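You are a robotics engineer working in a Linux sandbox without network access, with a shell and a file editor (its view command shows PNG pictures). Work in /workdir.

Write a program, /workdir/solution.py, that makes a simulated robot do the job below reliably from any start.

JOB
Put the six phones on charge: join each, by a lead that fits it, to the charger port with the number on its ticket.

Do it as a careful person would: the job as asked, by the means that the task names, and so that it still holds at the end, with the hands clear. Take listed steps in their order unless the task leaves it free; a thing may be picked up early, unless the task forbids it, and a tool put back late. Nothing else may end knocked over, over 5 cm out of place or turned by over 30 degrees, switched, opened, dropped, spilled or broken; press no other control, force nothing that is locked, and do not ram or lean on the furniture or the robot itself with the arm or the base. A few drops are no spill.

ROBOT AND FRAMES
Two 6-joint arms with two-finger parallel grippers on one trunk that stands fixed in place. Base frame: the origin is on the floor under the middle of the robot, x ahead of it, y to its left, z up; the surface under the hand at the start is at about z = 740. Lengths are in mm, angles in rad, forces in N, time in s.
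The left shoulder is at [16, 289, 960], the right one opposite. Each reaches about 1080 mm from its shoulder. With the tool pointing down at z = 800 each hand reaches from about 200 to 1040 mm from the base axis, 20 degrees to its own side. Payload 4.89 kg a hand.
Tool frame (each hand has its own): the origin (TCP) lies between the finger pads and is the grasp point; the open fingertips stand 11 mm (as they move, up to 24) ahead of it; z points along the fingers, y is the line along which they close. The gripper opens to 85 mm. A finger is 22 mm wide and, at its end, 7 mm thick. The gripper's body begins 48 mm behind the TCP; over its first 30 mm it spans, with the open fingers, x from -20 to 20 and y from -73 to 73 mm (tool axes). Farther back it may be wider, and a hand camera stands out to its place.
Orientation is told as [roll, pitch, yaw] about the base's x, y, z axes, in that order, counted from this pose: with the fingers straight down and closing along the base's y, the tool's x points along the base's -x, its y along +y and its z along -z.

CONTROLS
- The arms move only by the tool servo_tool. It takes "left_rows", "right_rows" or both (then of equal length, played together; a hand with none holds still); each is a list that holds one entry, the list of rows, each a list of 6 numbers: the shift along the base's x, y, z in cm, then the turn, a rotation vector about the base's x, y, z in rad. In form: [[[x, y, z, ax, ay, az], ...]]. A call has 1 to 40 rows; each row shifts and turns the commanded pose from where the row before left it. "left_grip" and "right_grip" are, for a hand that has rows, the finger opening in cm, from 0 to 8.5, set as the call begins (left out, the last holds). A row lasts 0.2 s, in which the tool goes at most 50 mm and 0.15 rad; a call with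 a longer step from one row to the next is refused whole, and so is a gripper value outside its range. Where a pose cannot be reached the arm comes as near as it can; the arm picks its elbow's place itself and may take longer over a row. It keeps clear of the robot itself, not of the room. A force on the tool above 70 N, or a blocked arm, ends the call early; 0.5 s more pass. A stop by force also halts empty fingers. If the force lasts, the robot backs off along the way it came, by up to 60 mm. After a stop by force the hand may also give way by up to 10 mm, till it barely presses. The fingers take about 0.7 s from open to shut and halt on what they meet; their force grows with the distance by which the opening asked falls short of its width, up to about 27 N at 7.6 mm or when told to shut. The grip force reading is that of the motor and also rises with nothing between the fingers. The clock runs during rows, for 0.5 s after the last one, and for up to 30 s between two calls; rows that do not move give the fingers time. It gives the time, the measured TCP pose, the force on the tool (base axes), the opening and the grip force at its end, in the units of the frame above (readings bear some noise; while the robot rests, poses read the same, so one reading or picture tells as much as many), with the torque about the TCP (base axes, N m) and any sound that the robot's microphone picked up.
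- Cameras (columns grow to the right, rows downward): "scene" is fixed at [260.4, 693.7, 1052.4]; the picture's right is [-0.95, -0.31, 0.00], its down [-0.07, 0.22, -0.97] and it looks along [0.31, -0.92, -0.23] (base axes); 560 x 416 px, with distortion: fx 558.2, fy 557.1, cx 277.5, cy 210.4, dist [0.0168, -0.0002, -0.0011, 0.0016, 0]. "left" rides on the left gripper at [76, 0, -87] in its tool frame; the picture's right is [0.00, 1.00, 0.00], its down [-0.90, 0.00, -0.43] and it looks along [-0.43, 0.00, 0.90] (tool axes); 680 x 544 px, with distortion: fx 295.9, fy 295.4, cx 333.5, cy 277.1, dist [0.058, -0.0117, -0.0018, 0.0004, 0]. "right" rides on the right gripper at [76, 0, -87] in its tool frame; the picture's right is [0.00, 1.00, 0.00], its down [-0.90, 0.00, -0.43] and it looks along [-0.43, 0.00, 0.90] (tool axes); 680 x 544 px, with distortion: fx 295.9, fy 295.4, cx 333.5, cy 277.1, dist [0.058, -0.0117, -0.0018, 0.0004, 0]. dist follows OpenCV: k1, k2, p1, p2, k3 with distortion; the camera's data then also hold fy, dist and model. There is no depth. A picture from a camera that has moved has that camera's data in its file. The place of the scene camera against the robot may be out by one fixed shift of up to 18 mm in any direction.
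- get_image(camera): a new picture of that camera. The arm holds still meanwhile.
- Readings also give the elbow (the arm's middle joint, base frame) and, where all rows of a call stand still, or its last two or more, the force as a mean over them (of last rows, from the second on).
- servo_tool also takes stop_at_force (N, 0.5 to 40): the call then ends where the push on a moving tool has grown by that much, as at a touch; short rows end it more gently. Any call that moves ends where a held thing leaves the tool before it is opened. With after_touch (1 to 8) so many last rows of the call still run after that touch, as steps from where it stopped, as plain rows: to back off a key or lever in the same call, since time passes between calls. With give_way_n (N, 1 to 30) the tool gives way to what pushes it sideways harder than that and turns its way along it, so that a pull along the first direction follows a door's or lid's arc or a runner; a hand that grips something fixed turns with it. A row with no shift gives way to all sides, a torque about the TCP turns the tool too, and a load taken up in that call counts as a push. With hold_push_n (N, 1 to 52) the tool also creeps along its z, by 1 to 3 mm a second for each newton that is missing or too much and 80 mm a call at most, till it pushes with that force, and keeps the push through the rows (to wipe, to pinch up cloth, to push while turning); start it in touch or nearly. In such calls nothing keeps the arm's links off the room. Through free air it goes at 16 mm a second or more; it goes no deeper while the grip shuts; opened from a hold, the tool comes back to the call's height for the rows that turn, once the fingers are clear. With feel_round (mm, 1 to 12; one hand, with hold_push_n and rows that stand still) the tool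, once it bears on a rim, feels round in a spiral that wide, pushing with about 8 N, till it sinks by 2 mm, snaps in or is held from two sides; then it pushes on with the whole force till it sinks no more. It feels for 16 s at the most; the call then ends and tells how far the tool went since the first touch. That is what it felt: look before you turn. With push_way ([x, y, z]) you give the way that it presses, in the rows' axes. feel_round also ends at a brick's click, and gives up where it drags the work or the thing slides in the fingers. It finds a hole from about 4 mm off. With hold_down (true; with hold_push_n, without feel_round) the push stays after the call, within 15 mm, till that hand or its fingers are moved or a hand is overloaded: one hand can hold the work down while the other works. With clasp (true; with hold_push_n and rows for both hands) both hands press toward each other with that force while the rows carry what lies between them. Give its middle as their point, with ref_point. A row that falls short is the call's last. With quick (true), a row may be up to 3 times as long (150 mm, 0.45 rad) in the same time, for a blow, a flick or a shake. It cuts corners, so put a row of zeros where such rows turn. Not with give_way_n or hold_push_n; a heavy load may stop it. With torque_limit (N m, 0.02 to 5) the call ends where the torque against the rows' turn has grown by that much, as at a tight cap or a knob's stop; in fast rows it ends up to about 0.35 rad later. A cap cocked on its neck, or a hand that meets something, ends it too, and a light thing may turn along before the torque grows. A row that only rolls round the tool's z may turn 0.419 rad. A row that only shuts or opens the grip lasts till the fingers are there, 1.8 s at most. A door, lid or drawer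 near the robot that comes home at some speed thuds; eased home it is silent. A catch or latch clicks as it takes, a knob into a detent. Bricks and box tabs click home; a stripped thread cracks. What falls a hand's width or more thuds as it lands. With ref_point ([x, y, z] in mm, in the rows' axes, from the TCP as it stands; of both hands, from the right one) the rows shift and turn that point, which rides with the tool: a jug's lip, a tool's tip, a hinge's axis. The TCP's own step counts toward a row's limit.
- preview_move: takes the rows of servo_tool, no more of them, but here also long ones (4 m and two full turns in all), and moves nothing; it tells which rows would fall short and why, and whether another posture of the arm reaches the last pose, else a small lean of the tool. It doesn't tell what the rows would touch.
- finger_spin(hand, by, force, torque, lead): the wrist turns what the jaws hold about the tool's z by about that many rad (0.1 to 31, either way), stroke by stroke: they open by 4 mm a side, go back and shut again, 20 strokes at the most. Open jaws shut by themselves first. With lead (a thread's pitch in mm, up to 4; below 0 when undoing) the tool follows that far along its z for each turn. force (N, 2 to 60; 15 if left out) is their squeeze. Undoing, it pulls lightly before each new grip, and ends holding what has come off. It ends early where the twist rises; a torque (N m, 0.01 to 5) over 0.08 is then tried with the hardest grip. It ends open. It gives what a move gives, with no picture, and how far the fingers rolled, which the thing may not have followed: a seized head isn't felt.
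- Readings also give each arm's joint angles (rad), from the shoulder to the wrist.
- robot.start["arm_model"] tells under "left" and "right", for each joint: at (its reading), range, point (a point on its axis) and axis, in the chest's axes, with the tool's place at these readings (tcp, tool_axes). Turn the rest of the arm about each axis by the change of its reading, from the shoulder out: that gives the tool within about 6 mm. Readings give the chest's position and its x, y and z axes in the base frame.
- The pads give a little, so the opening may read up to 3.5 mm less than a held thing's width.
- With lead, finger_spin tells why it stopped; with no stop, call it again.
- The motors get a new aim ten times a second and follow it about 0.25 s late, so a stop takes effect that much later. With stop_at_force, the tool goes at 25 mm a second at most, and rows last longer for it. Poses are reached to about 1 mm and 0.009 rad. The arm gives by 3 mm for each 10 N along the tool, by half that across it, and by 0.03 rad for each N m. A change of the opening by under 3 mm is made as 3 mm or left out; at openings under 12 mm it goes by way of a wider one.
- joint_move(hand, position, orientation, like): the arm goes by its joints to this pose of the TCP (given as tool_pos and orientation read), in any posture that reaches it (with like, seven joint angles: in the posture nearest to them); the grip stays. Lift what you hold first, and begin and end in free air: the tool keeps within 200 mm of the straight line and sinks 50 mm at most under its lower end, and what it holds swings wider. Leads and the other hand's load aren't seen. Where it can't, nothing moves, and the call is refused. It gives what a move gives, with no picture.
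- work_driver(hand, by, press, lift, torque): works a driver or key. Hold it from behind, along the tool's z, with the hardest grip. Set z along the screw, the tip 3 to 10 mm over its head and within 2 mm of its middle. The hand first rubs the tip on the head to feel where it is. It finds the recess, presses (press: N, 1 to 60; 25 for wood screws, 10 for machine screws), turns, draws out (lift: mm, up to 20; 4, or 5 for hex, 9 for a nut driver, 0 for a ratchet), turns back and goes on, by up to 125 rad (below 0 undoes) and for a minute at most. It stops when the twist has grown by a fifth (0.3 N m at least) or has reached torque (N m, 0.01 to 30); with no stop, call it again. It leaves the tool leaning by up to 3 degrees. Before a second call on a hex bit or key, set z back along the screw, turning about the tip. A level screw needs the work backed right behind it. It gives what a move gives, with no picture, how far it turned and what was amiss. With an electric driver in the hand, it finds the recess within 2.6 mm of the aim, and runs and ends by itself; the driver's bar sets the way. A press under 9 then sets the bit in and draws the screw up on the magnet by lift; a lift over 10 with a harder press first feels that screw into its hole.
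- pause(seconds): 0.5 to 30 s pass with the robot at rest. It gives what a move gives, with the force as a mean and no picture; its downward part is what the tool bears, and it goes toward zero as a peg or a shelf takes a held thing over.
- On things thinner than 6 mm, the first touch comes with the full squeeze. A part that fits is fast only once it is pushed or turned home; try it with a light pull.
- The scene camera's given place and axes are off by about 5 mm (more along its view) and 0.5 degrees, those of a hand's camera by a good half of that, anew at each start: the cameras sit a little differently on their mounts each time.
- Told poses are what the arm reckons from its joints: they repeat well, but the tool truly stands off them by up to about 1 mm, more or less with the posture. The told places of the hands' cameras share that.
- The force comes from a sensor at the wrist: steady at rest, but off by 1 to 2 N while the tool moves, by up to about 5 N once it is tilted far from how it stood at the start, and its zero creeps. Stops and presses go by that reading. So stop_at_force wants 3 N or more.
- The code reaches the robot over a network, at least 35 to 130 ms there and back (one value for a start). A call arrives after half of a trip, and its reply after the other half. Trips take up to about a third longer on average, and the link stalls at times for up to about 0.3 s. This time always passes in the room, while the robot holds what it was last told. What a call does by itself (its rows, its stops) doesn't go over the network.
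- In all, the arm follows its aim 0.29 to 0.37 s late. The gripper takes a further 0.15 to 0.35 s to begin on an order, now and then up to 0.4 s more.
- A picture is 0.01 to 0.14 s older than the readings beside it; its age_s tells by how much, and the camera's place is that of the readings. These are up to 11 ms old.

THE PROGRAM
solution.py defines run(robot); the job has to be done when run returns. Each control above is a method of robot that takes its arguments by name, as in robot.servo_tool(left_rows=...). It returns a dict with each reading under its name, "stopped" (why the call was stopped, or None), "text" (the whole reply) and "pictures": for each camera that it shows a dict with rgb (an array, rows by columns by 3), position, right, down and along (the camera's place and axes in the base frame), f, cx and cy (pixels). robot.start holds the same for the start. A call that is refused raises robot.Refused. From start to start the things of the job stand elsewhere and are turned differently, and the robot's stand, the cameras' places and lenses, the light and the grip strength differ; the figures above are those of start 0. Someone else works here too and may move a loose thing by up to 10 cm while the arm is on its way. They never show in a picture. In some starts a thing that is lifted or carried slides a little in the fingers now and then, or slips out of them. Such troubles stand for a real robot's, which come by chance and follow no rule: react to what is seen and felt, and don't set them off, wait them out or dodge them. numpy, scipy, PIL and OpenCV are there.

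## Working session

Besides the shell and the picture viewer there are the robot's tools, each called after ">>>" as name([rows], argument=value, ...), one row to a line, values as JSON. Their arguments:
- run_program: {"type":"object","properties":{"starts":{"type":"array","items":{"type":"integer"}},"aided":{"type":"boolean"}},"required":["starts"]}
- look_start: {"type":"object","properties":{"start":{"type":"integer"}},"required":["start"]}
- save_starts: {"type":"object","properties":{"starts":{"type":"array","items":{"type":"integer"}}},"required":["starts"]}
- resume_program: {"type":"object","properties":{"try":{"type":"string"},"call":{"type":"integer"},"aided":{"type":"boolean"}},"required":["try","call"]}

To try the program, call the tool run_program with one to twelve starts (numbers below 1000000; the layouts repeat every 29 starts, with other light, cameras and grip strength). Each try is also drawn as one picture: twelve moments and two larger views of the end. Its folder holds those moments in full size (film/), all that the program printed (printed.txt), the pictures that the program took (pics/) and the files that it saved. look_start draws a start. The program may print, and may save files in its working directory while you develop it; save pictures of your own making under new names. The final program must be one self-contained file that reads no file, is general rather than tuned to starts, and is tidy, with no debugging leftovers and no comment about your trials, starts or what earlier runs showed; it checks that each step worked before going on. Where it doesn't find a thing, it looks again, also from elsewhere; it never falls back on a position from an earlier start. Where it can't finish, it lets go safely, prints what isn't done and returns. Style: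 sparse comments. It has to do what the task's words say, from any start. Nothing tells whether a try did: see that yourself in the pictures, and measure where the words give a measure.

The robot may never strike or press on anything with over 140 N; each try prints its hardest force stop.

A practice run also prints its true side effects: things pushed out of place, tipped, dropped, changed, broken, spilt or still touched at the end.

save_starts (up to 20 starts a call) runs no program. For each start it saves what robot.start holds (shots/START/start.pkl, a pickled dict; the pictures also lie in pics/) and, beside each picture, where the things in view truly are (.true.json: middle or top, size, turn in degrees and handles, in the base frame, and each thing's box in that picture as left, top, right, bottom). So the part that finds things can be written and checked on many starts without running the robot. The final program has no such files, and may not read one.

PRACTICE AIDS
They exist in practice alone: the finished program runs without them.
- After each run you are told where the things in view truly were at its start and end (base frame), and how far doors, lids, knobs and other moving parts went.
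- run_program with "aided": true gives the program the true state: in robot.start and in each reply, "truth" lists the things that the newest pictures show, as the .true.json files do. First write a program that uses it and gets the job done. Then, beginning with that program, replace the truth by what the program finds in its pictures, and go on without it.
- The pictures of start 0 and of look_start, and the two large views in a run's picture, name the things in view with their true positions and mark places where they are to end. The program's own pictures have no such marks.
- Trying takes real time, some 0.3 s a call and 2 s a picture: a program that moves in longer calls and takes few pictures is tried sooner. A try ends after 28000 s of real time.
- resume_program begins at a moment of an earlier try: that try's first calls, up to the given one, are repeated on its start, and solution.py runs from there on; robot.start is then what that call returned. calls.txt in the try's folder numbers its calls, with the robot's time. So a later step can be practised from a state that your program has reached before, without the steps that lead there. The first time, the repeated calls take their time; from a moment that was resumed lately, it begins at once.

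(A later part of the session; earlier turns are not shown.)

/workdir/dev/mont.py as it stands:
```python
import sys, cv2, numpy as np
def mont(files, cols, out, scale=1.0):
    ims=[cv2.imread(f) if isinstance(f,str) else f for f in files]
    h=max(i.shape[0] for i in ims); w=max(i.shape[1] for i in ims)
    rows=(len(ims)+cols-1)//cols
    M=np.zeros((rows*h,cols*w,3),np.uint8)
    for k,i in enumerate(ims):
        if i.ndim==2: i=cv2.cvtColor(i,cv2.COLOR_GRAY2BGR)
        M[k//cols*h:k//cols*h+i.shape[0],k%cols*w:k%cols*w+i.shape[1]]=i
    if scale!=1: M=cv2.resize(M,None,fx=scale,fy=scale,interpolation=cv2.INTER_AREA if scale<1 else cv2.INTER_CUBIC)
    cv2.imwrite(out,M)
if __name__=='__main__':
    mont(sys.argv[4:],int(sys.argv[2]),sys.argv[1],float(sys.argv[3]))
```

View /workdir/runs/037_start2036/film.png

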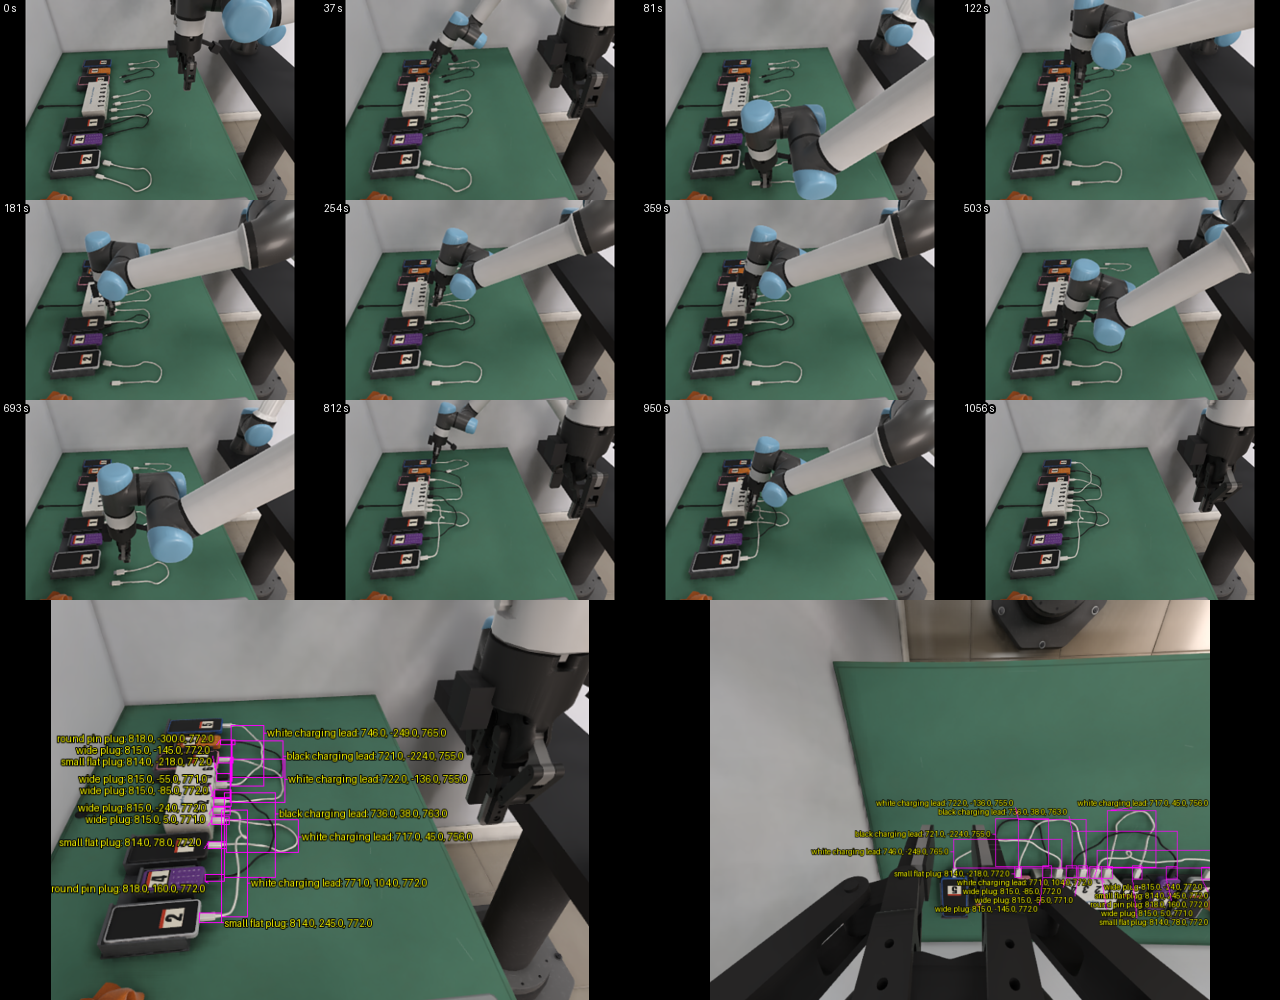

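View /workdir/runs/037_start2055/film.png

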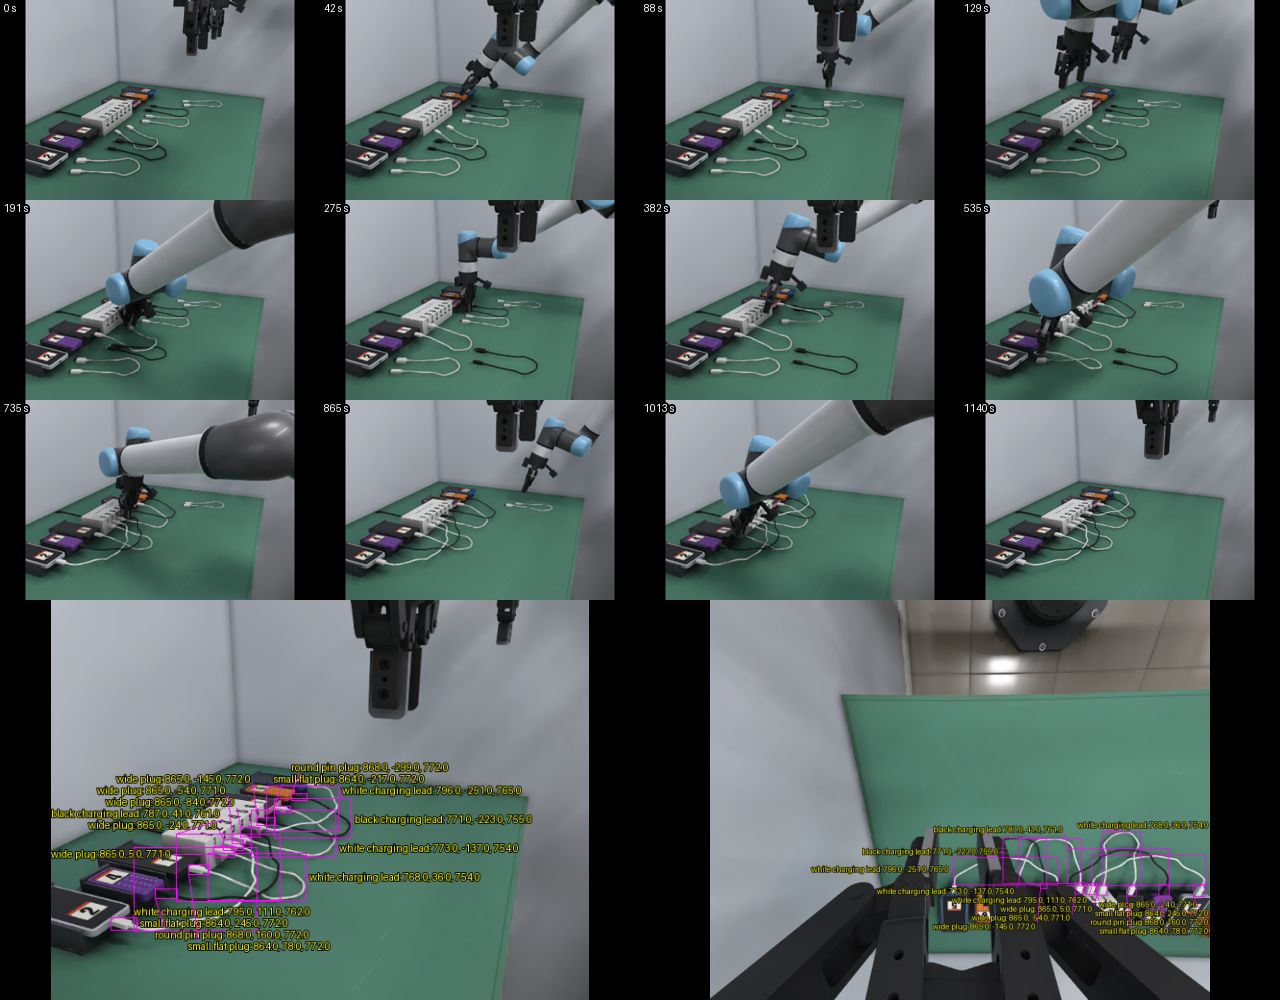

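>>> run_program(starts=[2031,2035,2038,2042,2044,2045,2046,2047,2048,2050,2051,2052], aided=false)

```text
start 2031: the program ran to its end; ended at 960 s after 592 calls; force stops 0; side effects: none; picture: runs/038_start2031/film.png
truly, at the start (base frame, mm): white charging lead middle [613.0, 202.0, 742.0]; wide plug middle [713.0, 229.0, 744.0], turned -60.0 degrees; small flat plug middle [686.0, 274.0, 744.0], turned -60.0 degrees; black charging lead middle [545.0, 79.0, 742.0]; wide plug middle [642.0, 44.0, 744.0], turned -96.0 degrees; round pin plug middle [650.0, 95.0, 744.0], turned -96.0 degrees; white charging lead middle [574.0, -74.0, 742.0]; wide plug middle [677.0, -68.0, 744.0], turned -72.0 degrees; small flat plug middle [660.0, -19.0, 744.0], turned -72.0 degrees; white charging lead middle [643.0, -101.0, 744.0]; wide plug middle [745.0, -67.0, 744.0], turned -107.0 degrees; small flat plug middle [729.0, -117.0, 744.0], turned -107.0 degrees; black charging lead middle [620.0, -322.0, 742.0]; wide plug middle [702.0, -260.0, 744.0], turned -67.0 degrees; round pin plug middle [724.0, -307.0, 744.0], turned -67.0 degrees; white charging lead middle [515.0, -362.0, 743.0]
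truly, at the end (base frame, mm): white charging lead middle [695.0, 111.0, 765.0]; wide plug middle [765.0, -24.0, 772.0], turned -92.0 degrees; small flat plug middle [764.0, 245.0, 772.0], turned -90.0 degrees; black charging lead middle [686.0, 41.0, 762.0]; wide plug middle [765.0, -85.0, 772.0], turned -92.0 degrees; round pin plug middle [768.0, 160.0, 772.0], turned -90.0 degrees; white charging lead middle [667.0, 43.0, 755.0]; wide plug middle [765.0, 5.0, 771.0], turned -90.0 degrees; small flat plug middle [764.0, 78.0, 772.0], turned -90.0 degrees; white charging lead middle [677.0, -152.0, 756.0]; wide plug middle [765.0, -55.0, 772.0], turned -90.0 degrees; small flat plug middle [764.0, -218.0, 772.0], turned -90.0 degrees; black charging lead middle [674.0, -236.0, 755.0]; wide plug middle [765.0, -145.0, 772.0], turned -89.0 degrees; round pin plug middle [768.0, -299.0, 772.0], turned -90.0 degrees; white charging lead middle [697.0, -250.0, 764.0]

start 2035: the program ran to its end; ended at 754 s after 441 calls; force stops 0; side effects: none; picture: runs/038_start2035/film.png
truly, at the start (base frame, mm): white charging lead middle [404.0, 198.0, 742.0]; wide plug middle [506.0, 185.0, 744.0], turned -83.0 degrees; small flat plug middle [498.0, 236.0, 744.0], turned -83.0 degrees; black charging lead middle [496.0, 169.0, 743.0]; wide plug middle [582.0, 114.0, 744.0], turned -108.0 degrees; round pin plug middle [601.0, 162.0, 744.0], turned -108.0 degrees; white charging lead middle [483.0, 53.0, 742.0]; wide plug middle [555.0, -21.0, 744.0], turned -121.0 degrees; small flat plug middle [581.0, 24.0, 744.0], turned -121.0 degrees; white charging lead middle [554.0, -140.0, 742.0]; wide plug middle [650.0, -105.0, 744.0], turned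 -85.0 degrees; small flat plug middle [653.0, -157.0, 744.0], turned -85.0 degrees; black charging lead middle [425.0, -171.0, 743.0]; wide plug middle [522.0, -137.0, 745.0], turned -85.0 degrees; round pin plug middle [528.0, -190.0, 744.0], turned -86.0 degrees; white charging lead middle [507.0, -334.0, 742.0]
truly, at the end (base frame, mm): white charging lead middle [594.0, 113.0, 766.0]; wide plug middle [665.0, -24.0, 772.0], turned -93.0 degrees; small flat plug middle [664.0, 245.0, 772.0], turned -90.0 degrees; black charging lead middle [585.0, 39.0, 762.0]; wide plug middle [665.0, -84.0, 771.0], turned -93.0 degrees; round pin plug middle [668.0, 160.0, 772.0], turned -90.0 degrees; white charging lead middle [567.0, 41.0, 755.0]; wide plug middle [665.0, 5.0, 772.0], turned -90.0 degrees; small flat plug middle [664.0, 78.0, 772.0], turned -90.0 degrees; white charging lead middle [573.0, -133.0, 755.0]; wide plug middle [665.0, -55.0, 771.0], turned -90.0 degrees; small flat plug middle [664.0, -218.0, 772.0], turned -90.0 degrees; black charging lead middle [572.0, -221.0, 754.0]; wide plug middle [665.0, -145.0, 771.0], turned -88.0 degrees; round pin plug middle [668.0, -299.0, 772.0], turned -90.0 degrees; white charging lead middle [596.0, -250.0, 764.0]

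start 2038: the program ran to its end; ended at 916 s after 505 calls; force stops 0; side effects: none; picture: runs/038_start2038/film.png
truly, at the start (base frame, mm): white charging lead middle [515.0, 227.0, 742.0]; wide plug middle [613.0, 197.0, 744.0], turned -92.0 degrees; small flat plug middle [614.0, 249.0, 744.0], turned -92.0 degrees; black charging lead middle [581.0, 142.0, 742.0]; wide plug middle [678.0, 107.0, 744.0], turned -95.0 degrees; round pin plug middle [685.0, 159.0, 744.0], turned -95.0 degrees; white charging lead middle [592.0, -12.0, 743.0]; wide plug middle [695.0, -6.0, 745.0], turned -72.0 degrees; small flat plug middle [678.0, 44.0, 744.0], turned -72.0 degrees; white charging lead middle [603.0, -89.0, 744.0]; wide plug middle [706.0, -88.0, 744.0], turned -105.0 degrees; small flat plug middle [691.0, -138.0, 744.0], turned -105.0 degrees; black charging lead middle [600.0, -198.0, 742.0]; wide plug middle [701.0, -182.0, 744.0], turned -96.0 degrees; round pin plug middle [699.0, -234.0, 744.0], turned -96.0 degrees; white charging lead middle [578.0, -389.0, 742.0]
truly, at the end (base frame, mm): white charging lead middle [694.0, 112.0, 765.0]; wide plug middle [765.0, -24.0, 772.0], turned -92.0 degrees; small flat plug middle [764.0, 245.0, 772.0], turned -90.0 degrees; black charging lead middle [686.0, 38.0, 762.0]; wide plug middle [765.0, -84.0, 772.0], turned -93.0 degrees; round pin plug middle [768.0, 160.0, 772.0], turned -90.0 degrees; white charging lead middle [667.0, 38.0, 755.0]; wide plug middle [765.0, 5.0, 771.0], turned -90.0 degrees; small flat plug middle [764.0, 78.0, 772.0], turned -90.0 degrees; white charging lead middle [672.0, -135.0, 755.0]; wide plug middle [765.0, -55.0, 771.0], turned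 -90.0 degrees; small flat plug middle [764.0, -218.0, 772.0], turned -90.0 degrees; black charging lead middle [672.0, -222.0, 755.0]; wide plug middle [765.0, -145.0, 772.0], turned -89.0 degrees; round pin plug middle [768.0, -299.0, 772.0], turned -90.0 degrees; white charging lead middle [697.0, -250.0, 765.0]

start 2042: the program ran to its end; ended at 1089 s after 613 calls; force stops 0; side effects: none; picture: runs/038_start2042/film.png
truly, at the start (base frame, mm): white charging lead middle [630.0, 186.0, 742.0]; wide plug middle [729.0, 157.0, 744.0], turned -92.0 degrees; small flat plug middle [729.0, 209.0, 744.0], turned -92.0 degrees; black charging lead middle [653.0, 48.0, 742.0]; wide plug middle [756.0, 51.0, 744.0], turned -74.0 degrees; round pin plug middle [744.0, 101.0, 744.0], turned -74.0 degrees; white charging lead middle [618.0, -89.0, 742.0]; wide plug middle [710.0, -57.0, 744.0], turned -55.0 degrees; small flat plug middle [702.0, -32.0, 744.0], turned -67.0 degrees; white charging lead middle [706.0, -153.0, 742.0]; wide plug middle [804.0, -180.0, 744.0], turned -120.0 degrees; small flat plug middle [778.0, -225.0, 744.0], turned -120.0 degrees; black charging lead middle [719.0, -352.0, 742.0]; wide plug middle [789.0, -277.0, 744.0], turned -58.0 degrees; round pin plug middle [819.0, -320.0, 744.0], turned -58.0 degrees; white charging lead middle [636.0, -483.0, 742.0]
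truly, at the end (base frame, mm): white charging lead middle [744.0, 61.0, 765.0]; wide plug middle [815.0, -74.0, 772.0], turned -93.0 degrees; small flat plug middle [814.0, 195.0, 772.0], turned -90.0 degrees; black charging lead middle [736.0, -12.0, 762.0]; wide plug middle [815.0, -134.0, 771.0], turned -92.0 degrees; round pin plug middle [818.0, 110.0, 772.0], turned -90.0 degrees; white charging lead middle [717.0, -12.0, 755.0]; wide plug middle [815.0, -45.0, 772.0], turned -90.0 degrees; small flat plug middle [814.0, 28.0, 772.0], turned -90.0 degrees; white charging lead middle [723.0, -187.0, 754.0]; wide plug middle [815.0, -105.0, 771.0], turned -90.0 degrees; small flat plug middle [814.0, -268.0, 772.0], turned -90.0 degrees; black charging lead middle [721.0, -274.0, 755.0]; wide plug middle [815.0, -195.0, 772.0], turned -88.0 degrees; round pin plug middle [818.0, -350.0, 772.0], turned -90.0 degrees; white charging lead middle [747.0, -302.0, 765.0]

start 2044: the program ran to its end; ended at 900 s after 523 calls; force stops 0; side effects: none; picture: runs/038_start2044/film.png
truly, at the start (base frame, mm): white charging lead middle [564.0, 199.0, 742.0]; wide plug middle [665.0, 177.0, 744.0], turned -88.0 degrees; small flat plug middle [661.0, 229.0, 744.0], turned -88.0 degrees; black charging lead middle [452.0, 120.0, 742.0]; wide plug middle [552.0, 97.0, 744.0], turned -89.0 degrees; round pin plug middle [553.0, 149.0, 744.0], turned -89.0 degrees; white charging lead middle [500.0, -20.0, 742.0]; wide plug middle [603.0, -11.0, 744.0], turned -71.0 degrees; small flat plug middle [585.0, 37.0, 744.0], turned -71.0 degrees; white charging lead middle [470.0, -154.0, 742.0]; wide plug middle [560.0, -106.0, 744.0],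 turned -77.0 degrees; small flat plug middle [571.0, -157.0, 744.0], turned -77.0 degrees; black charging lead middle [563.0, -192.0, 742.0]; wide plug middle [654.0, -136.0, 744.0], turned -98.0 degrees; round pin plug middle [649.0, -188.0, 744.0], turned -98.0 degrees; white charging lead middle [552.0, -350.0, 742.0]
truly, at the end (base frame, mm): white charging lead middle [593.0, 112.0, 765.0]; wide plug middle [665.0, -24.0, 772.0], turned -94.0 degrees; small flat plug middle [664.0, 245.0, 772.0], turned -90.0 degrees; black charging lead middle [585.0, 38.0, 761.0]; wide plug middle [665.0, -84.0, 771.0], turned -93.0 degrees; round pin plug middle [668.0, 160.0, 772.0], turned -90.0 degrees; white charging lead middle [567.0, 44.0, 755.0]; wide plug middle [665.0, 5.0, 771.0], turned -90.0 degrees; small flat plug middle [664.0, 78.0, 772.0], turned -90.0 degrees; white charging lead middle [573.0, -134.0, 754.0]; wide plug middle [665.0, -55.0, 771.0], turned -90.0 degrees; small flat plug middle [664.0, -218.0, 772.0], turned -90.0 degrees; black charging lead middle [577.0, -242.0, 755.0]; wide plug middle [665.0, -145.0, 771.0], turned -89.0 degrees; round pin plug middle [668.0, -300.0, 772.0], turned -90.0 degrees; white charging lead middle [597.0, -250.0, 764.0]

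start 2045: the program ran to its end; ended at 913 s after 533 calls; force stops 0; side effects: none; picture: runs/038_start2045/film.png
truly, at the start (base frame, mm): white charging lead middle [551.0, 220.0, 742.0]; wide plug middle [654.0, 231.0, 744.0], turned -69.0 degrees; small flat plug middle [634.0, 280.0, 744.0], turned -69.0 degrees; black charging lead middle [506.0, 70.0, 742.0]; wide plug middle [605.0, 99.0, 744.0], turned -59.0 degrees; round pin plug middle [580.0, 145.0, 744.0], turned -59.0 degrees; white charging lead middle [525.0, -24.0, 742.0]; wide plug middle [628.0, -21.0, 744.0], turned -74.0 degrees; small flat plug middle [612.0, 29.0, 744.0], turned -74.0 degrees; white charging lead middle [514.0, -169.0, 742.0]; wide plug middle [599.0, -112.0, 744.0], turned -71.0 degrees; small flat plug middle [615.0, -161.0, 744.0], turned -71.0 degrees; black charging lead middle [494.0, -264.0, 742.0]; wide plug middle [596.0, -253.0, 744.0], turned -99.0 degrees; round pin plug middle [591.0, -304.0, 744.0], turned -99.0 degrees; white charging lead middle [508.0, -403.0, 742.0]
truly, at the end (base frame, mm): white charging lead middle [594.0, 110.0, 766.0]; wide plug middle [665.0, -25.0, 772.0], turned -92.0 degrees; small flat plug middle [664.0, 245.0, 772.0], turned -90.0 degrees; black charging lead middle [587.0, 39.0, 762.0]; wide plug middle [665.0, -85.0, 771.0], turned -90.0 degrees; round pin plug middle [668.0, 159.0, 772.0], turned -89.0 degrees; white charging lead middle [567.0, 41.0, 755.0]; wide plug middle [665.0, 5.0, 771.0], turned -90.0 degrees; small flat plug middle [664.0, 78.0, 772.0], turned -90.0 degrees; white charging lead middle [572.0, -136.0, 754.0]; wide plug middle [665.0, -55.0, 771.0], turned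 -90.0 degrees; small flat plug middle [664.0, -218.0, 772.0], turned -90.0 degrees; black charging lead middle [571.0, -224.0, 755.0]; wide plug middle [665.0, -145.0, 772.0], turned -89.0 degrees; round pin plug middle [668.0, -300.0, 772.0], turned -90.0 degrees; white charging lead middle [596.0, -250.0, 764.0]

start 2046: the program ran to its end; ended at 958 s after 561 calls; force stops 0; side effects: none; picture: runs/038_start2046/film.png
truly, at the start (base frame, mm): white charging lead middle [447.0, 190.0, 742.0]; wide plug middle [545.0, 221.0, 744.0], turned -58.0 degrees; small flat plug middle [517.0, 264.0, 744.0], turned -58.0 degrees; black charging lead middle [568.0, 169.0, 742.0]; wide plug middle [663.0, 146.0, 744.0], turned -98.0 degrees; round pin plug middle [672.0, 197.0, 745.0], turned -98.0 degrees; white charging lead middle [514.0, 64.0, 742.0]; wide plug middle [591.0, -4.0, 744.0], turned -117.0 degrees; small flat plug middle [614.0, 43.0, 744.0], turned -117.0 degrees; white charging lead middle [541.0, -42.0, 742.0]; wide plug middle [643.0, -55.0, 744.0], turned -112.0 degrees; small flat plug middle [622.0, -103.0, 744.0], turned -112.0 degrees; black charging lead middle [472.0, -264.0, 742.0]; wide plug middle [571.0, -237.0, 744.0], turned -89.0 degrees; round pin plug middle [574.0, -289.0, 744.0], turned -89.0 degrees; white charging lead middle [474.0, -367.0, 742.0]
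truly, at the end (base frame, mm): white charging lead middle [594.0, 110.0, 766.0]; wide plug middle [665.0, -25.0, 772.0], turned -91.0 degrees; small flat plug middle [664.0, 244.0, 772.0], turned -89.0 degrees; black charging lead middle [586.0, 36.0, 762.0]; wide plug middle [665.0, -85.0, 772.0], turned -92.0 degrees; round pin plug middle [668.0, 160.0, 772.0], turned -90.0 degrees; white charging lead middle [567.0, 40.0, 755.0]; wide plug middle [665.0, 5.0, 771.0], turned -90.0 degrees; small flat plug middle [664.0, 78.0, 772.0], turned -90.0 degrees; white charging lead middle [574.0, -128.0, 756.0]; wide plug middle [665.0, -55.0, 771.0], turned -90.0 degrees; small flat plug middle [664.0, -218.0, 772.0], turned -90.0 degrees; black charging lead middle [571.0, -224.0, 755.0]; wide plug middle [665.0, -145.0, 772.0], turned -88.0 degrees; round pin plug middle [668.0, -300.0, 772.0], turned -90.0 degrees; white charging lead middle [596.0, -250.0, 765.0]

start 2047: the program ran to its end; ended at 1013 s after 570 calls; force stops 0; side effects: none; picture: runs/038_start2047/film.png
truly, at the start (base frame, mm): white charging lead middle [557.0, 177.0, 742.0]; wide plug middle [640.0, 117.0, 744.0], turned -111.0 degrees; small flat plug middle [658.0, 166.0, 744.0], turned -111.0 degrees; black charging lead middle [554.0, 18.0, 742.0]; wide plug middle [657.0, 18.0, 744.0], turned -76.0 degrees; round pin plug middle [647.0, 69.0, 744.0], turned -76.0 degrees; white charging lead middle [596.0, -89.0, 743.0]; wide plug middle [699.0, -82.0, 745.0], turned -71.0 degrees; small flat plug middle [680.0, -32.0, 744.0], turned -71.0 degrees; white charging lead middle [623.0, -163.0, 744.0]; wide plug middle [721.0, -135.0, 744.0], turned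 -89.0 degrees; small flat plug middle [722.0, -187.0, 744.0], turned -89.0 degrees; black charging lead middle [600.0, -258.0, 742.0]; wide plug middle [702.0, -251.0, 744.0], turned -101.0 degrees; round pin plug middle [695.0, -302.0, 744.0], turned -101.0 degrees; white charging lead middle [608.0, -429.0, 742.0]
truly, at the end (base frame, mm): white charging lead middle [694.0, 62.0, 765.0]; wide plug middle [765.0, -74.0, 772.0], turned -94.0 degrees; small flat plug middle [764.0, 195.0, 772.0], turned -90.0 degrees; black charging lead middle [687.0, -10.0, 761.0]; wide plug middle [765.0, -135.0, 771.0], turned -90.0 degrees; round pin plug middle [768.0, 110.0, 772.0], turned -90.0 degrees; white charging lead middle [667.0, -13.0, 755.0]; wide plug middle [765.0, -45.0, 771.0], turned -90.0 degrees; small flat plug middle [764.0, 28.0, 772.0], turned -90.0 degrees; white charging lead middle [672.0, -183.0, 754.0]; wide plug middle [765.0, -105.0, 771.0], turned -91.0 degrees; small flat plug middle [764.0, -268.0, 772.0], turned -90.0 degrees; black charging lead middle [671.0, -274.0, 754.0]; wide plug middle [765.0, -195.0, 771.0], turned -89.0 degrees; round pin plug middle [768.0, -350.0, 772.0], turned -90.0 degrees; white charging lead middle [696.0, -300.0, 764.0]

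start 2048: the program ran to its end; ended at 1119 s after 637 calls; force stops 0; side effects: none; picture: runs/038_start2048/film.png
truly, at the start (base frame, mm): white charging lead middle [597.0, 146.0, 742.0]; wide plug middle [694.0, 112.0, 744.0], turned -95.0 degrees; small flat plug middle [698.0, 164.0, 744.0], turned -95.0 degrees; black charging lead middle [695.0, -15.0, 742.0]; wide plug middle [796.0, 5.0, 744.0], turned -64.0 degrees; round pin plug middle [776.0, 53.0, 744.0], turned -64.0 degrees; white charging lead middle [637.0, -149.0, 742.0]; wide plug middle [737.0, -173.0, 744.0], turned -89.0 degrees; small flat plug middle [735.0, -121.0, 744.0], turned -89.0 degrees; white charging lead middle [642.0, -248.0, 742.0]; wide plug middle [741.0, -221.0, 744.0], turned -89.0 degrees; small flat plug middle [740.0, -273.0, 744.0], turned -89.0 degrees; black charging lead middle [648.0, -371.0, 742.0]; wide plug middle [731.0, -311.0, 744.0], turned -69.0 degrees; round pin plug middle [752.0, -359.0, 744.0], turned -69.0 degrees; white charging lead middle [672.0, -532.0, 742.0]
truly, at the end (base frame, mm): white charging lead middle [744.0, 11.0, 766.0]; wide plug middle [815.0, -125.0, 772.0], turned -92.0 degrees; small flat plug middle [814.0, 145.0, 772.0], turned -90.0 degrees; black charging lead middle [739.0, -54.0, 763.0]; wide plug middle [815.0, -184.0, 771.0], turned -92.0 degrees; round pin plug middle [818.0, 60.0, 772.0], turned -90.0 degrees; white charging lead middle [717.0, -60.0, 755.0]; wide plug middle [815.0, -95.0, 772.0], turned -90.0 degrees; small flat plug middle [814.0, -22.0, 772.0], turned -90.0 degrees; white charging lead middle [723.0, -237.0, 754.0]; wide plug middle [815.0, -155.0, 771.0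], turned -90.0 degrees; small flat plug middle [814.0, -318.0, 772.0], turned -90.0 degrees; black charging lead middle [721.0, -324.0, 755.0]; wide plug middle [815.0, -245.0, 772.0], turned -89.0 degrees; round pin plug middle [818.0, -400.0, 772.0], turned -90.0 degrees; white charging lead middle [746.0, -350.0, 764.0]

start 2050: the program ran to its end; ended at 942 s after 568 calls; force stops 0; side effects: none; picture: runs/038_start2050/film.png
truly, at the start (base frame, mm): white charging lead middle [593.0, 218.0, 742.0]; wide plug middle [692.0, 190.0, 744.0], turned -91.0 degrees; small flat plug middle [692.0, 242.0, 744.0], turned -91.0 degrees; black charging lead middle [714.0, 80.0, 742.0]; wide plug middle [817.0, 76.0, 744.0], turned -77.0 degrees; round pin plug middle [808.0, 128.0, 744.0], turned -78.0 degrees; white charging lead middle [631.0, 16.0, 742.0]; wide plug middle [724.0, -28.0, 744.0], turned -102.0 degrees; small flat plug middle [728.0, 8.0, 744.0], turned -111.0 degrees; white charging lead middle [622.0, -115.0, 742.0]; wide plug middle [713.0, -69.0, 744.0], turned -78.0 degrees; small flat plug middle [723.0, -120.0, 744.0], turned -78.0 degrees; black charging lead middle [718.0, -262.0, 742.0]; wide plug middle [818.0, -245.0, 744.0], turned -95.0 degrees; round pin plug middle [817.0, -297.0, 744.0], turned -95.0 degrees; white charging lead middle [622.0, -318.0, 742.0]
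truly, at the end (base frame, mm): white charging lead middle [744.0, 111.0, 766.0]; wide plug middle [815.0, -25.0, 772.0], turned -92.0 degrees; small flat plug middle [814.0, 245.0, 772.0], turned -90.0 degrees; black charging lead middle [736.0, 41.0, 762.0]; wide plug middle [815.0, -85.0, 772.0], turned -92.0 degrees; round pin plug middle [818.0, 160.0, 772.0], turned -90.0 degrees; white charging lead middle [717.0, 43.0, 755.0]; wide plug middle [815.0, 5.0, 772.0], turned -90.0 degrees; small flat plug middle [814.0, 78.0, 772.0], turned -90.0 degrees; white charging lead middle [722.0, -136.0, 755.0]; wide plug middle [815.0, -55.0, 771.0], turned -90.0 degrees; small flat plug middle [814.0, -218.0, 772.0], turned -90.0 degrees; black charging lead middle [721.0, -223.0, 755.0]; wide plug middle [815.0, -145.0, 772.0], turned -88.0 degrees; round pin plug middle [818.0, -300.0, 772.0], turned -90.0 degrees; white charging lead middle [745.0, -251.0, 765.0]

start 2051: the program ran to its end; ended at 975 s after 568 calls; force stops 0; side effects: none; picture: runs/038_start2051/film.png
truly, at the start (base frame, mm): white charging lead middle [606.0, 211.0, 742.0]; wide plug middle [707.0, 191.0, 744.0], turned -87.0 degrees; small flat plug middle [703.0, 243.0, 744.0], turned -87.0 degrees; black charging lead middle [608.0, 108.0, 742.0]; wide plug middle [706.0, 78.0, 744.0], turned -93.0 degrees; round pin plug middle [711.0, 130.0, 744.0], turned -93.0 degrees; white charging lead middle [631.0, -22.0, 742.0]; wide plug middle [726.0, -62.0, 744.0], turned -99.0 degrees; small flat plug middle [732.0, -11.0, 744.0], turned -99.0 degrees; white charging lead middle [607.0, -179.0, 742.0]; wide plug middle [689.0, -119.0, 744.0], turned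 -69.0 degrees; small flat plug middle [707.0, -168.0, 744.0], turned -69.0 degrees; black charging lead middle [628.0, -306.0, 742.0]; wide plug middle [711.0, -256.0, 744.0], turned -78.0 degrees; round pin plug middle [736.0, -302.0, 744.0], turned -75.0 degrees; white charging lead middle [609.0, -349.0, 744.0]
truly, at the end (base frame, mm): white charging lead middle [694.0, 111.0, 766.0]; wide plug middle [765.0, -24.0, 772.0], turned -92.0 degrees; small flat plug middle [764.0, 245.0, 772.0], turned -90.0 degrees; black charging lead middle [685.0, 42.0, 762.0]; wide plug middle [765.0, -85.0, 771.0], turned -92.0 degrees; round pin plug middle [768.0, 160.0, 772.0], turned -90.0 degrees; white charging lead middle [667.0, 45.0, 755.0]; wide plug middle [765.0, 5.0, 772.0], turned -90.0 degrees; small flat plug middle [764.0, 78.0, 772.0], turned -90.0 degrees; white charging lead middle [673.0, -137.0, 754.0]; wide plug middle [765.0, -55.0, 771.0], turned -90.0 degrees; small flat plug middle [764.0, -218.0, 772.0], turned -90.0 degrees; black charging lead middle [671.0, -223.0, 755.0]; wide plug middle [765.0, -145.0, 772.0], turned -88.0 degrees; round pin plug middle [768.0, -300.0, 772.0], turned -90.0 degrees; white charging lead middle [696.0, -250.0, 765.0]

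start 2052: the program ran to its end; ended at 4714 s after 3125 calls; force stops 0; side effects: none; picture: runs/038_start2052/film.png
truly, at the start (base frame, mm): white charging lead middle [683.0, 164.0, 744.0]; wide plug middle [782.0, 171.0, 747.0], turned -69.0 degrees; small flat plug middle [770.0, 225.0, 744.0], turned -69.0 degrees; black charging lead middle [745.0, 142.0, 742.0]; wide plug middle [831.0, 83.0, 744.0], turned -111.0 degrees; round pin plug middle [848.0, 132.0, 744.0], turned -110.0 degrees; white charging lead middle [739.0, -11.0, 742.0]; wide plug middle [814.0, -81.0, 744.0], turned -119.0 degrees; small flat plug middle [838.0, -35.0, 744.0], turned -119.0 degrees; white charging lead middle [748.0, -154.0, 742.0]; wide plug middle [847.0, -179.0, 744.0], turned -119.0 degrees; small flat plug middle [821.0, -224.0, 744.0], turned -119.0 degrees; black charging lead middle [718.0, -273.0, 742.0]; wide plug middle [816.0, -302.0, 744.0], turned -121.0 degrees; round pin plug middle [791.0, -348.0, 744.0], turned -121.0 degrees; white charging lead middle [746.0, -473.0, 742.0]
truly, at the end (base frame, mm): white charging lead middle [797.0, 55.0, 761.0]; wide plug middle [865.0, -74.0, 772.0], turned -93.0 degrees; small flat plug middle [864.0, 195.0, 772.0], turned -90.0 degrees; black charging lead middle [788.0, -12.0, 755.0]; wide plug middle [865.0, -134.0, 771.0], turned -92.0 degrees; round pin plug middle [868.0, 110.0, 772.0], turned -90.0 degrees; white charging lead middle [379.0, -18.0, 652.0]; wide plug middle [374.0, -29.0, 488.0], turned 166.0 degrees; small flat plug middle [471.0, -80.0, 747.0], turned -106.0 degrees; white charging lead middle [795.0, -301.0, 764.0]; wide plug middle [865.0, -165.0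, 772.0], turned -88.0 degrees; small flat plug middle [864.0, -435.0, 772.0], turned -90.0 degrees; black charging lead middle [782.0, -296.0, 759.0]; wide plug middle [865.0, -195.0, 772.0], turned -88.0 degrees; round pin plug middle [868.0, -350.0, 772.0], turned -90.0 degrees; white charging lead middle [811.0, -160.0, 770.0]
Phone 1 is not on charge.
```

```bash
cd /workdir; for d in runs/038_*; do echo "$d: $(cat $d/printed.txt | head -5)"; done; ls runs/038_start2052/pics | wc -l; ls runs/038_start2052/pics | head -20; cat dev/seq2.py; cat dev/sub.py
```

```text
runs/038_start2031: 
runs/038_start2035: 
runs/038_start2038: 
runs/038_start2042: 
runs/038_start2044: 
runs/038_start2045: 
runs/038_start2046: 
runs/038_start2047: 
runs/038_start2048: 
runs/038_start2050: 
runs/038_start2051: 
runs/038_start2052: Phone 1 is not on charge.
2366
000_left.json
000_left.png
000_right.json
000_right.png
000_scene.json
000_scene.png
002_left.json
002_left.png
005_left.json
005_left.png
007_right.json
007_right.png
010_right.json
010_right.png
012_left.json
012_left.png
015_left.json
015_left.png
017_left.json
017_left.png
"""plan views of the surveys of a run without logs: python seq2.py run face yc y0 y1 [indices]"""
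import sys,glob,os,json; sys.path.insert(0,'/workdir/dev')
import numpy as np, cv2
from job import *
from mont import mont
class Run2:
    def __init__(s,run,face,yc):
        s.dir=f'/workdir/runs/{run}'; s.face,s.yc=face,yc
        L=[l.split() for l in open(s.dir+'/calls.txt')]; s.t={int(l[0]):float(l[1]) for l in L}
        shots=[int(l[0]) for l in L if l[3]=='get_image']
        files=sorted((f for f in glob.glob(s.dir+'/pics/*.png') if not os.path.basename(f).startswith('000')),key=lambda f:int(os.path.basename(f).split('_')[0]))
        s.files=dict(zip(shots,files)); S=set(shots)
        s.surveys=[n for n in shots if {n-1,n-3,n-4}<=S]
    def view(s,n):
        p=json.load(open(s.files[n][:-4]+'.json')); p['rgb']=cv2.imread(s.files[n])[...,::-1].copy()
        v=View(p); v.finger_row=300; return v
    def plan(s,n,y0,y1,cell=1.0,x0=-330):
        g=level_grid(s.face+x0,s.face+40,s.yc+y0,s.yc+y1,744.5,cell); im=np.zeros(g.shape,np.uint8)
        for sg,ns in ((1,(n-4,n-1)),(-1,(n-3,n))):
            for m in ns:
                v=s.view(m); uv=v.project(g); ok=(uv>3).all(2)&(uv[...,0]<676)&(uv[...,1]<v.finger_row)&(sg*(g[...,1]-s.yc)>=0)
                im[ok]=v.warp(v.rgb,g)[ok]
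        im=np.ascontiguousarray(im[::-1,::-1]); im=np.clip(im*(110/np.median(im[...,1])),0,255).astype(np.uint8)
        cv2.putText(im,f'{n} {s.t[n]:.0f}s',(6,im.shape[0]-8),0,.7,(255,255,0),2); return im
if __name__=='__main__':
    R=Run2(sys.argv[1],float(sys.argv[2]),float(sys.argv[3])); y0,y1=int(sys.argv[4]),int(sys.argv[5]); print(R.surveys)
    ns=[R.surveys[int(a)] for a in sys.argv[6:]] or R.surveys
    mont([np.ascontiguousarray(R.plan(n,y0,y1)[...,::-1]) for n in ns],max(1,1700//(y1-y0)),'/workdir/out/m1.png',1.0)
def sub(path, old, new):
    s=open(path).read(); assert s.count(old)==1,(path,old[:60],s.count(old)); open(path,'w').write(s.replace(old,new))
```

View /workdir/runs/038_start2052/film.png

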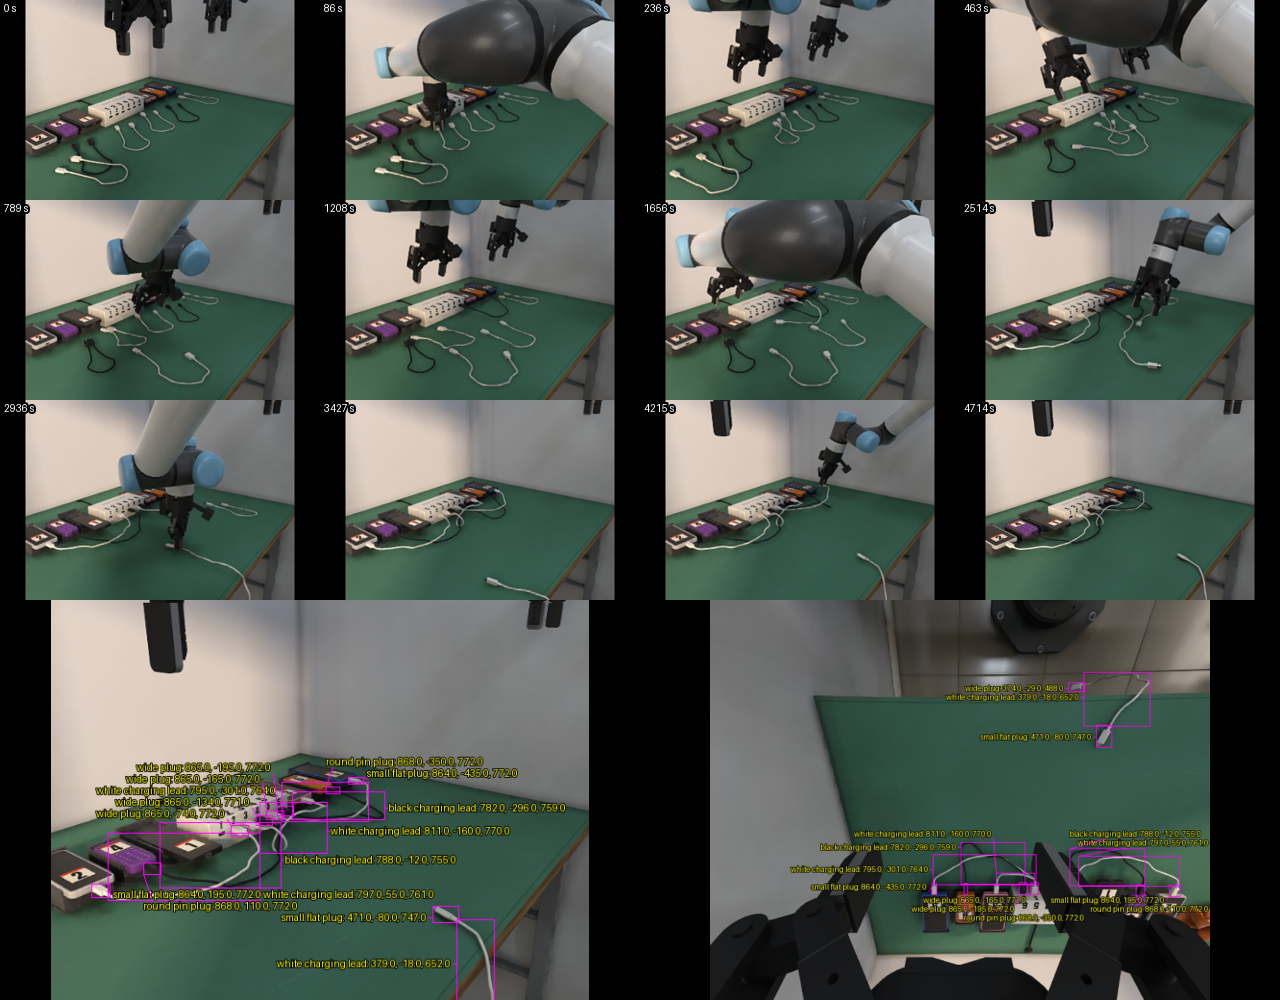

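```bash
cd /workdir/dev; python seq2.py 038_start2052 879 -120 -220 340 0 1 2 3 4 5 6 7 8 9 10 11
```

```text
[44, 47, 50, 53, 56, 79, 102, 125, 148, 171, 196, 221, 241, 244, 247, 279, 297, 320, 340, 363, 388, 411, 430, 455, 480, 505, 530, 553, 576, 601, 626, 651, 654, 657, 676, 701, 720, 745, 770, 795, 820, 823, 826, 829, 832, 873, 898, 944, 969, 989, 1003, 1028, 1047, 1072, 1086, 1111, 1136, 1161, 1186, 1211, 1225, 1228, 1231, 1256, 1281, 1295, 1305, 1315, 1325, 1335, 1349, 1359, 1384, 1398, 1416, 1434, 1452, 1477, 1491, 1516, 1543, 1546, 1549, 1604, 1618, 1637, 1662, 1681, 1695, 1709, 1734, 1759, 1773, 1798, 1812, 1837, 1856, 1874, 1899, 1924, 1949, 1967, 1992, 2017, 2047, 2050, 2053, 2067, 2081, 2101, 2126, 2151, 2176, 2190, 2210, 2233, 2247, 2265, 2279, 2282, 2285, 2288, 2291, 2305, 2308, 2311, 2325, 2339, 2364, 2378, 2381, 2384, 2398, 2412, 2437, 2451, 2454, 2457, 2477, 2556, 2559, 2562, 2565, 2568, 2571, 2574, 2590, 2706, 2731, 2756, 2759, 2762, 2765, 2768, 2782, 2796, 2814, 2828, 2842, 2856, 2870, 2873, 2876, 2890, 2904, 2918, 2932, 2946, 2960, 2974, 2977, 2980, 2994, 3008, 3026, 3040, 3043, 3046, 3060, 3074, 3090, 3104, 3107, 3110, 3113, 3116]
```

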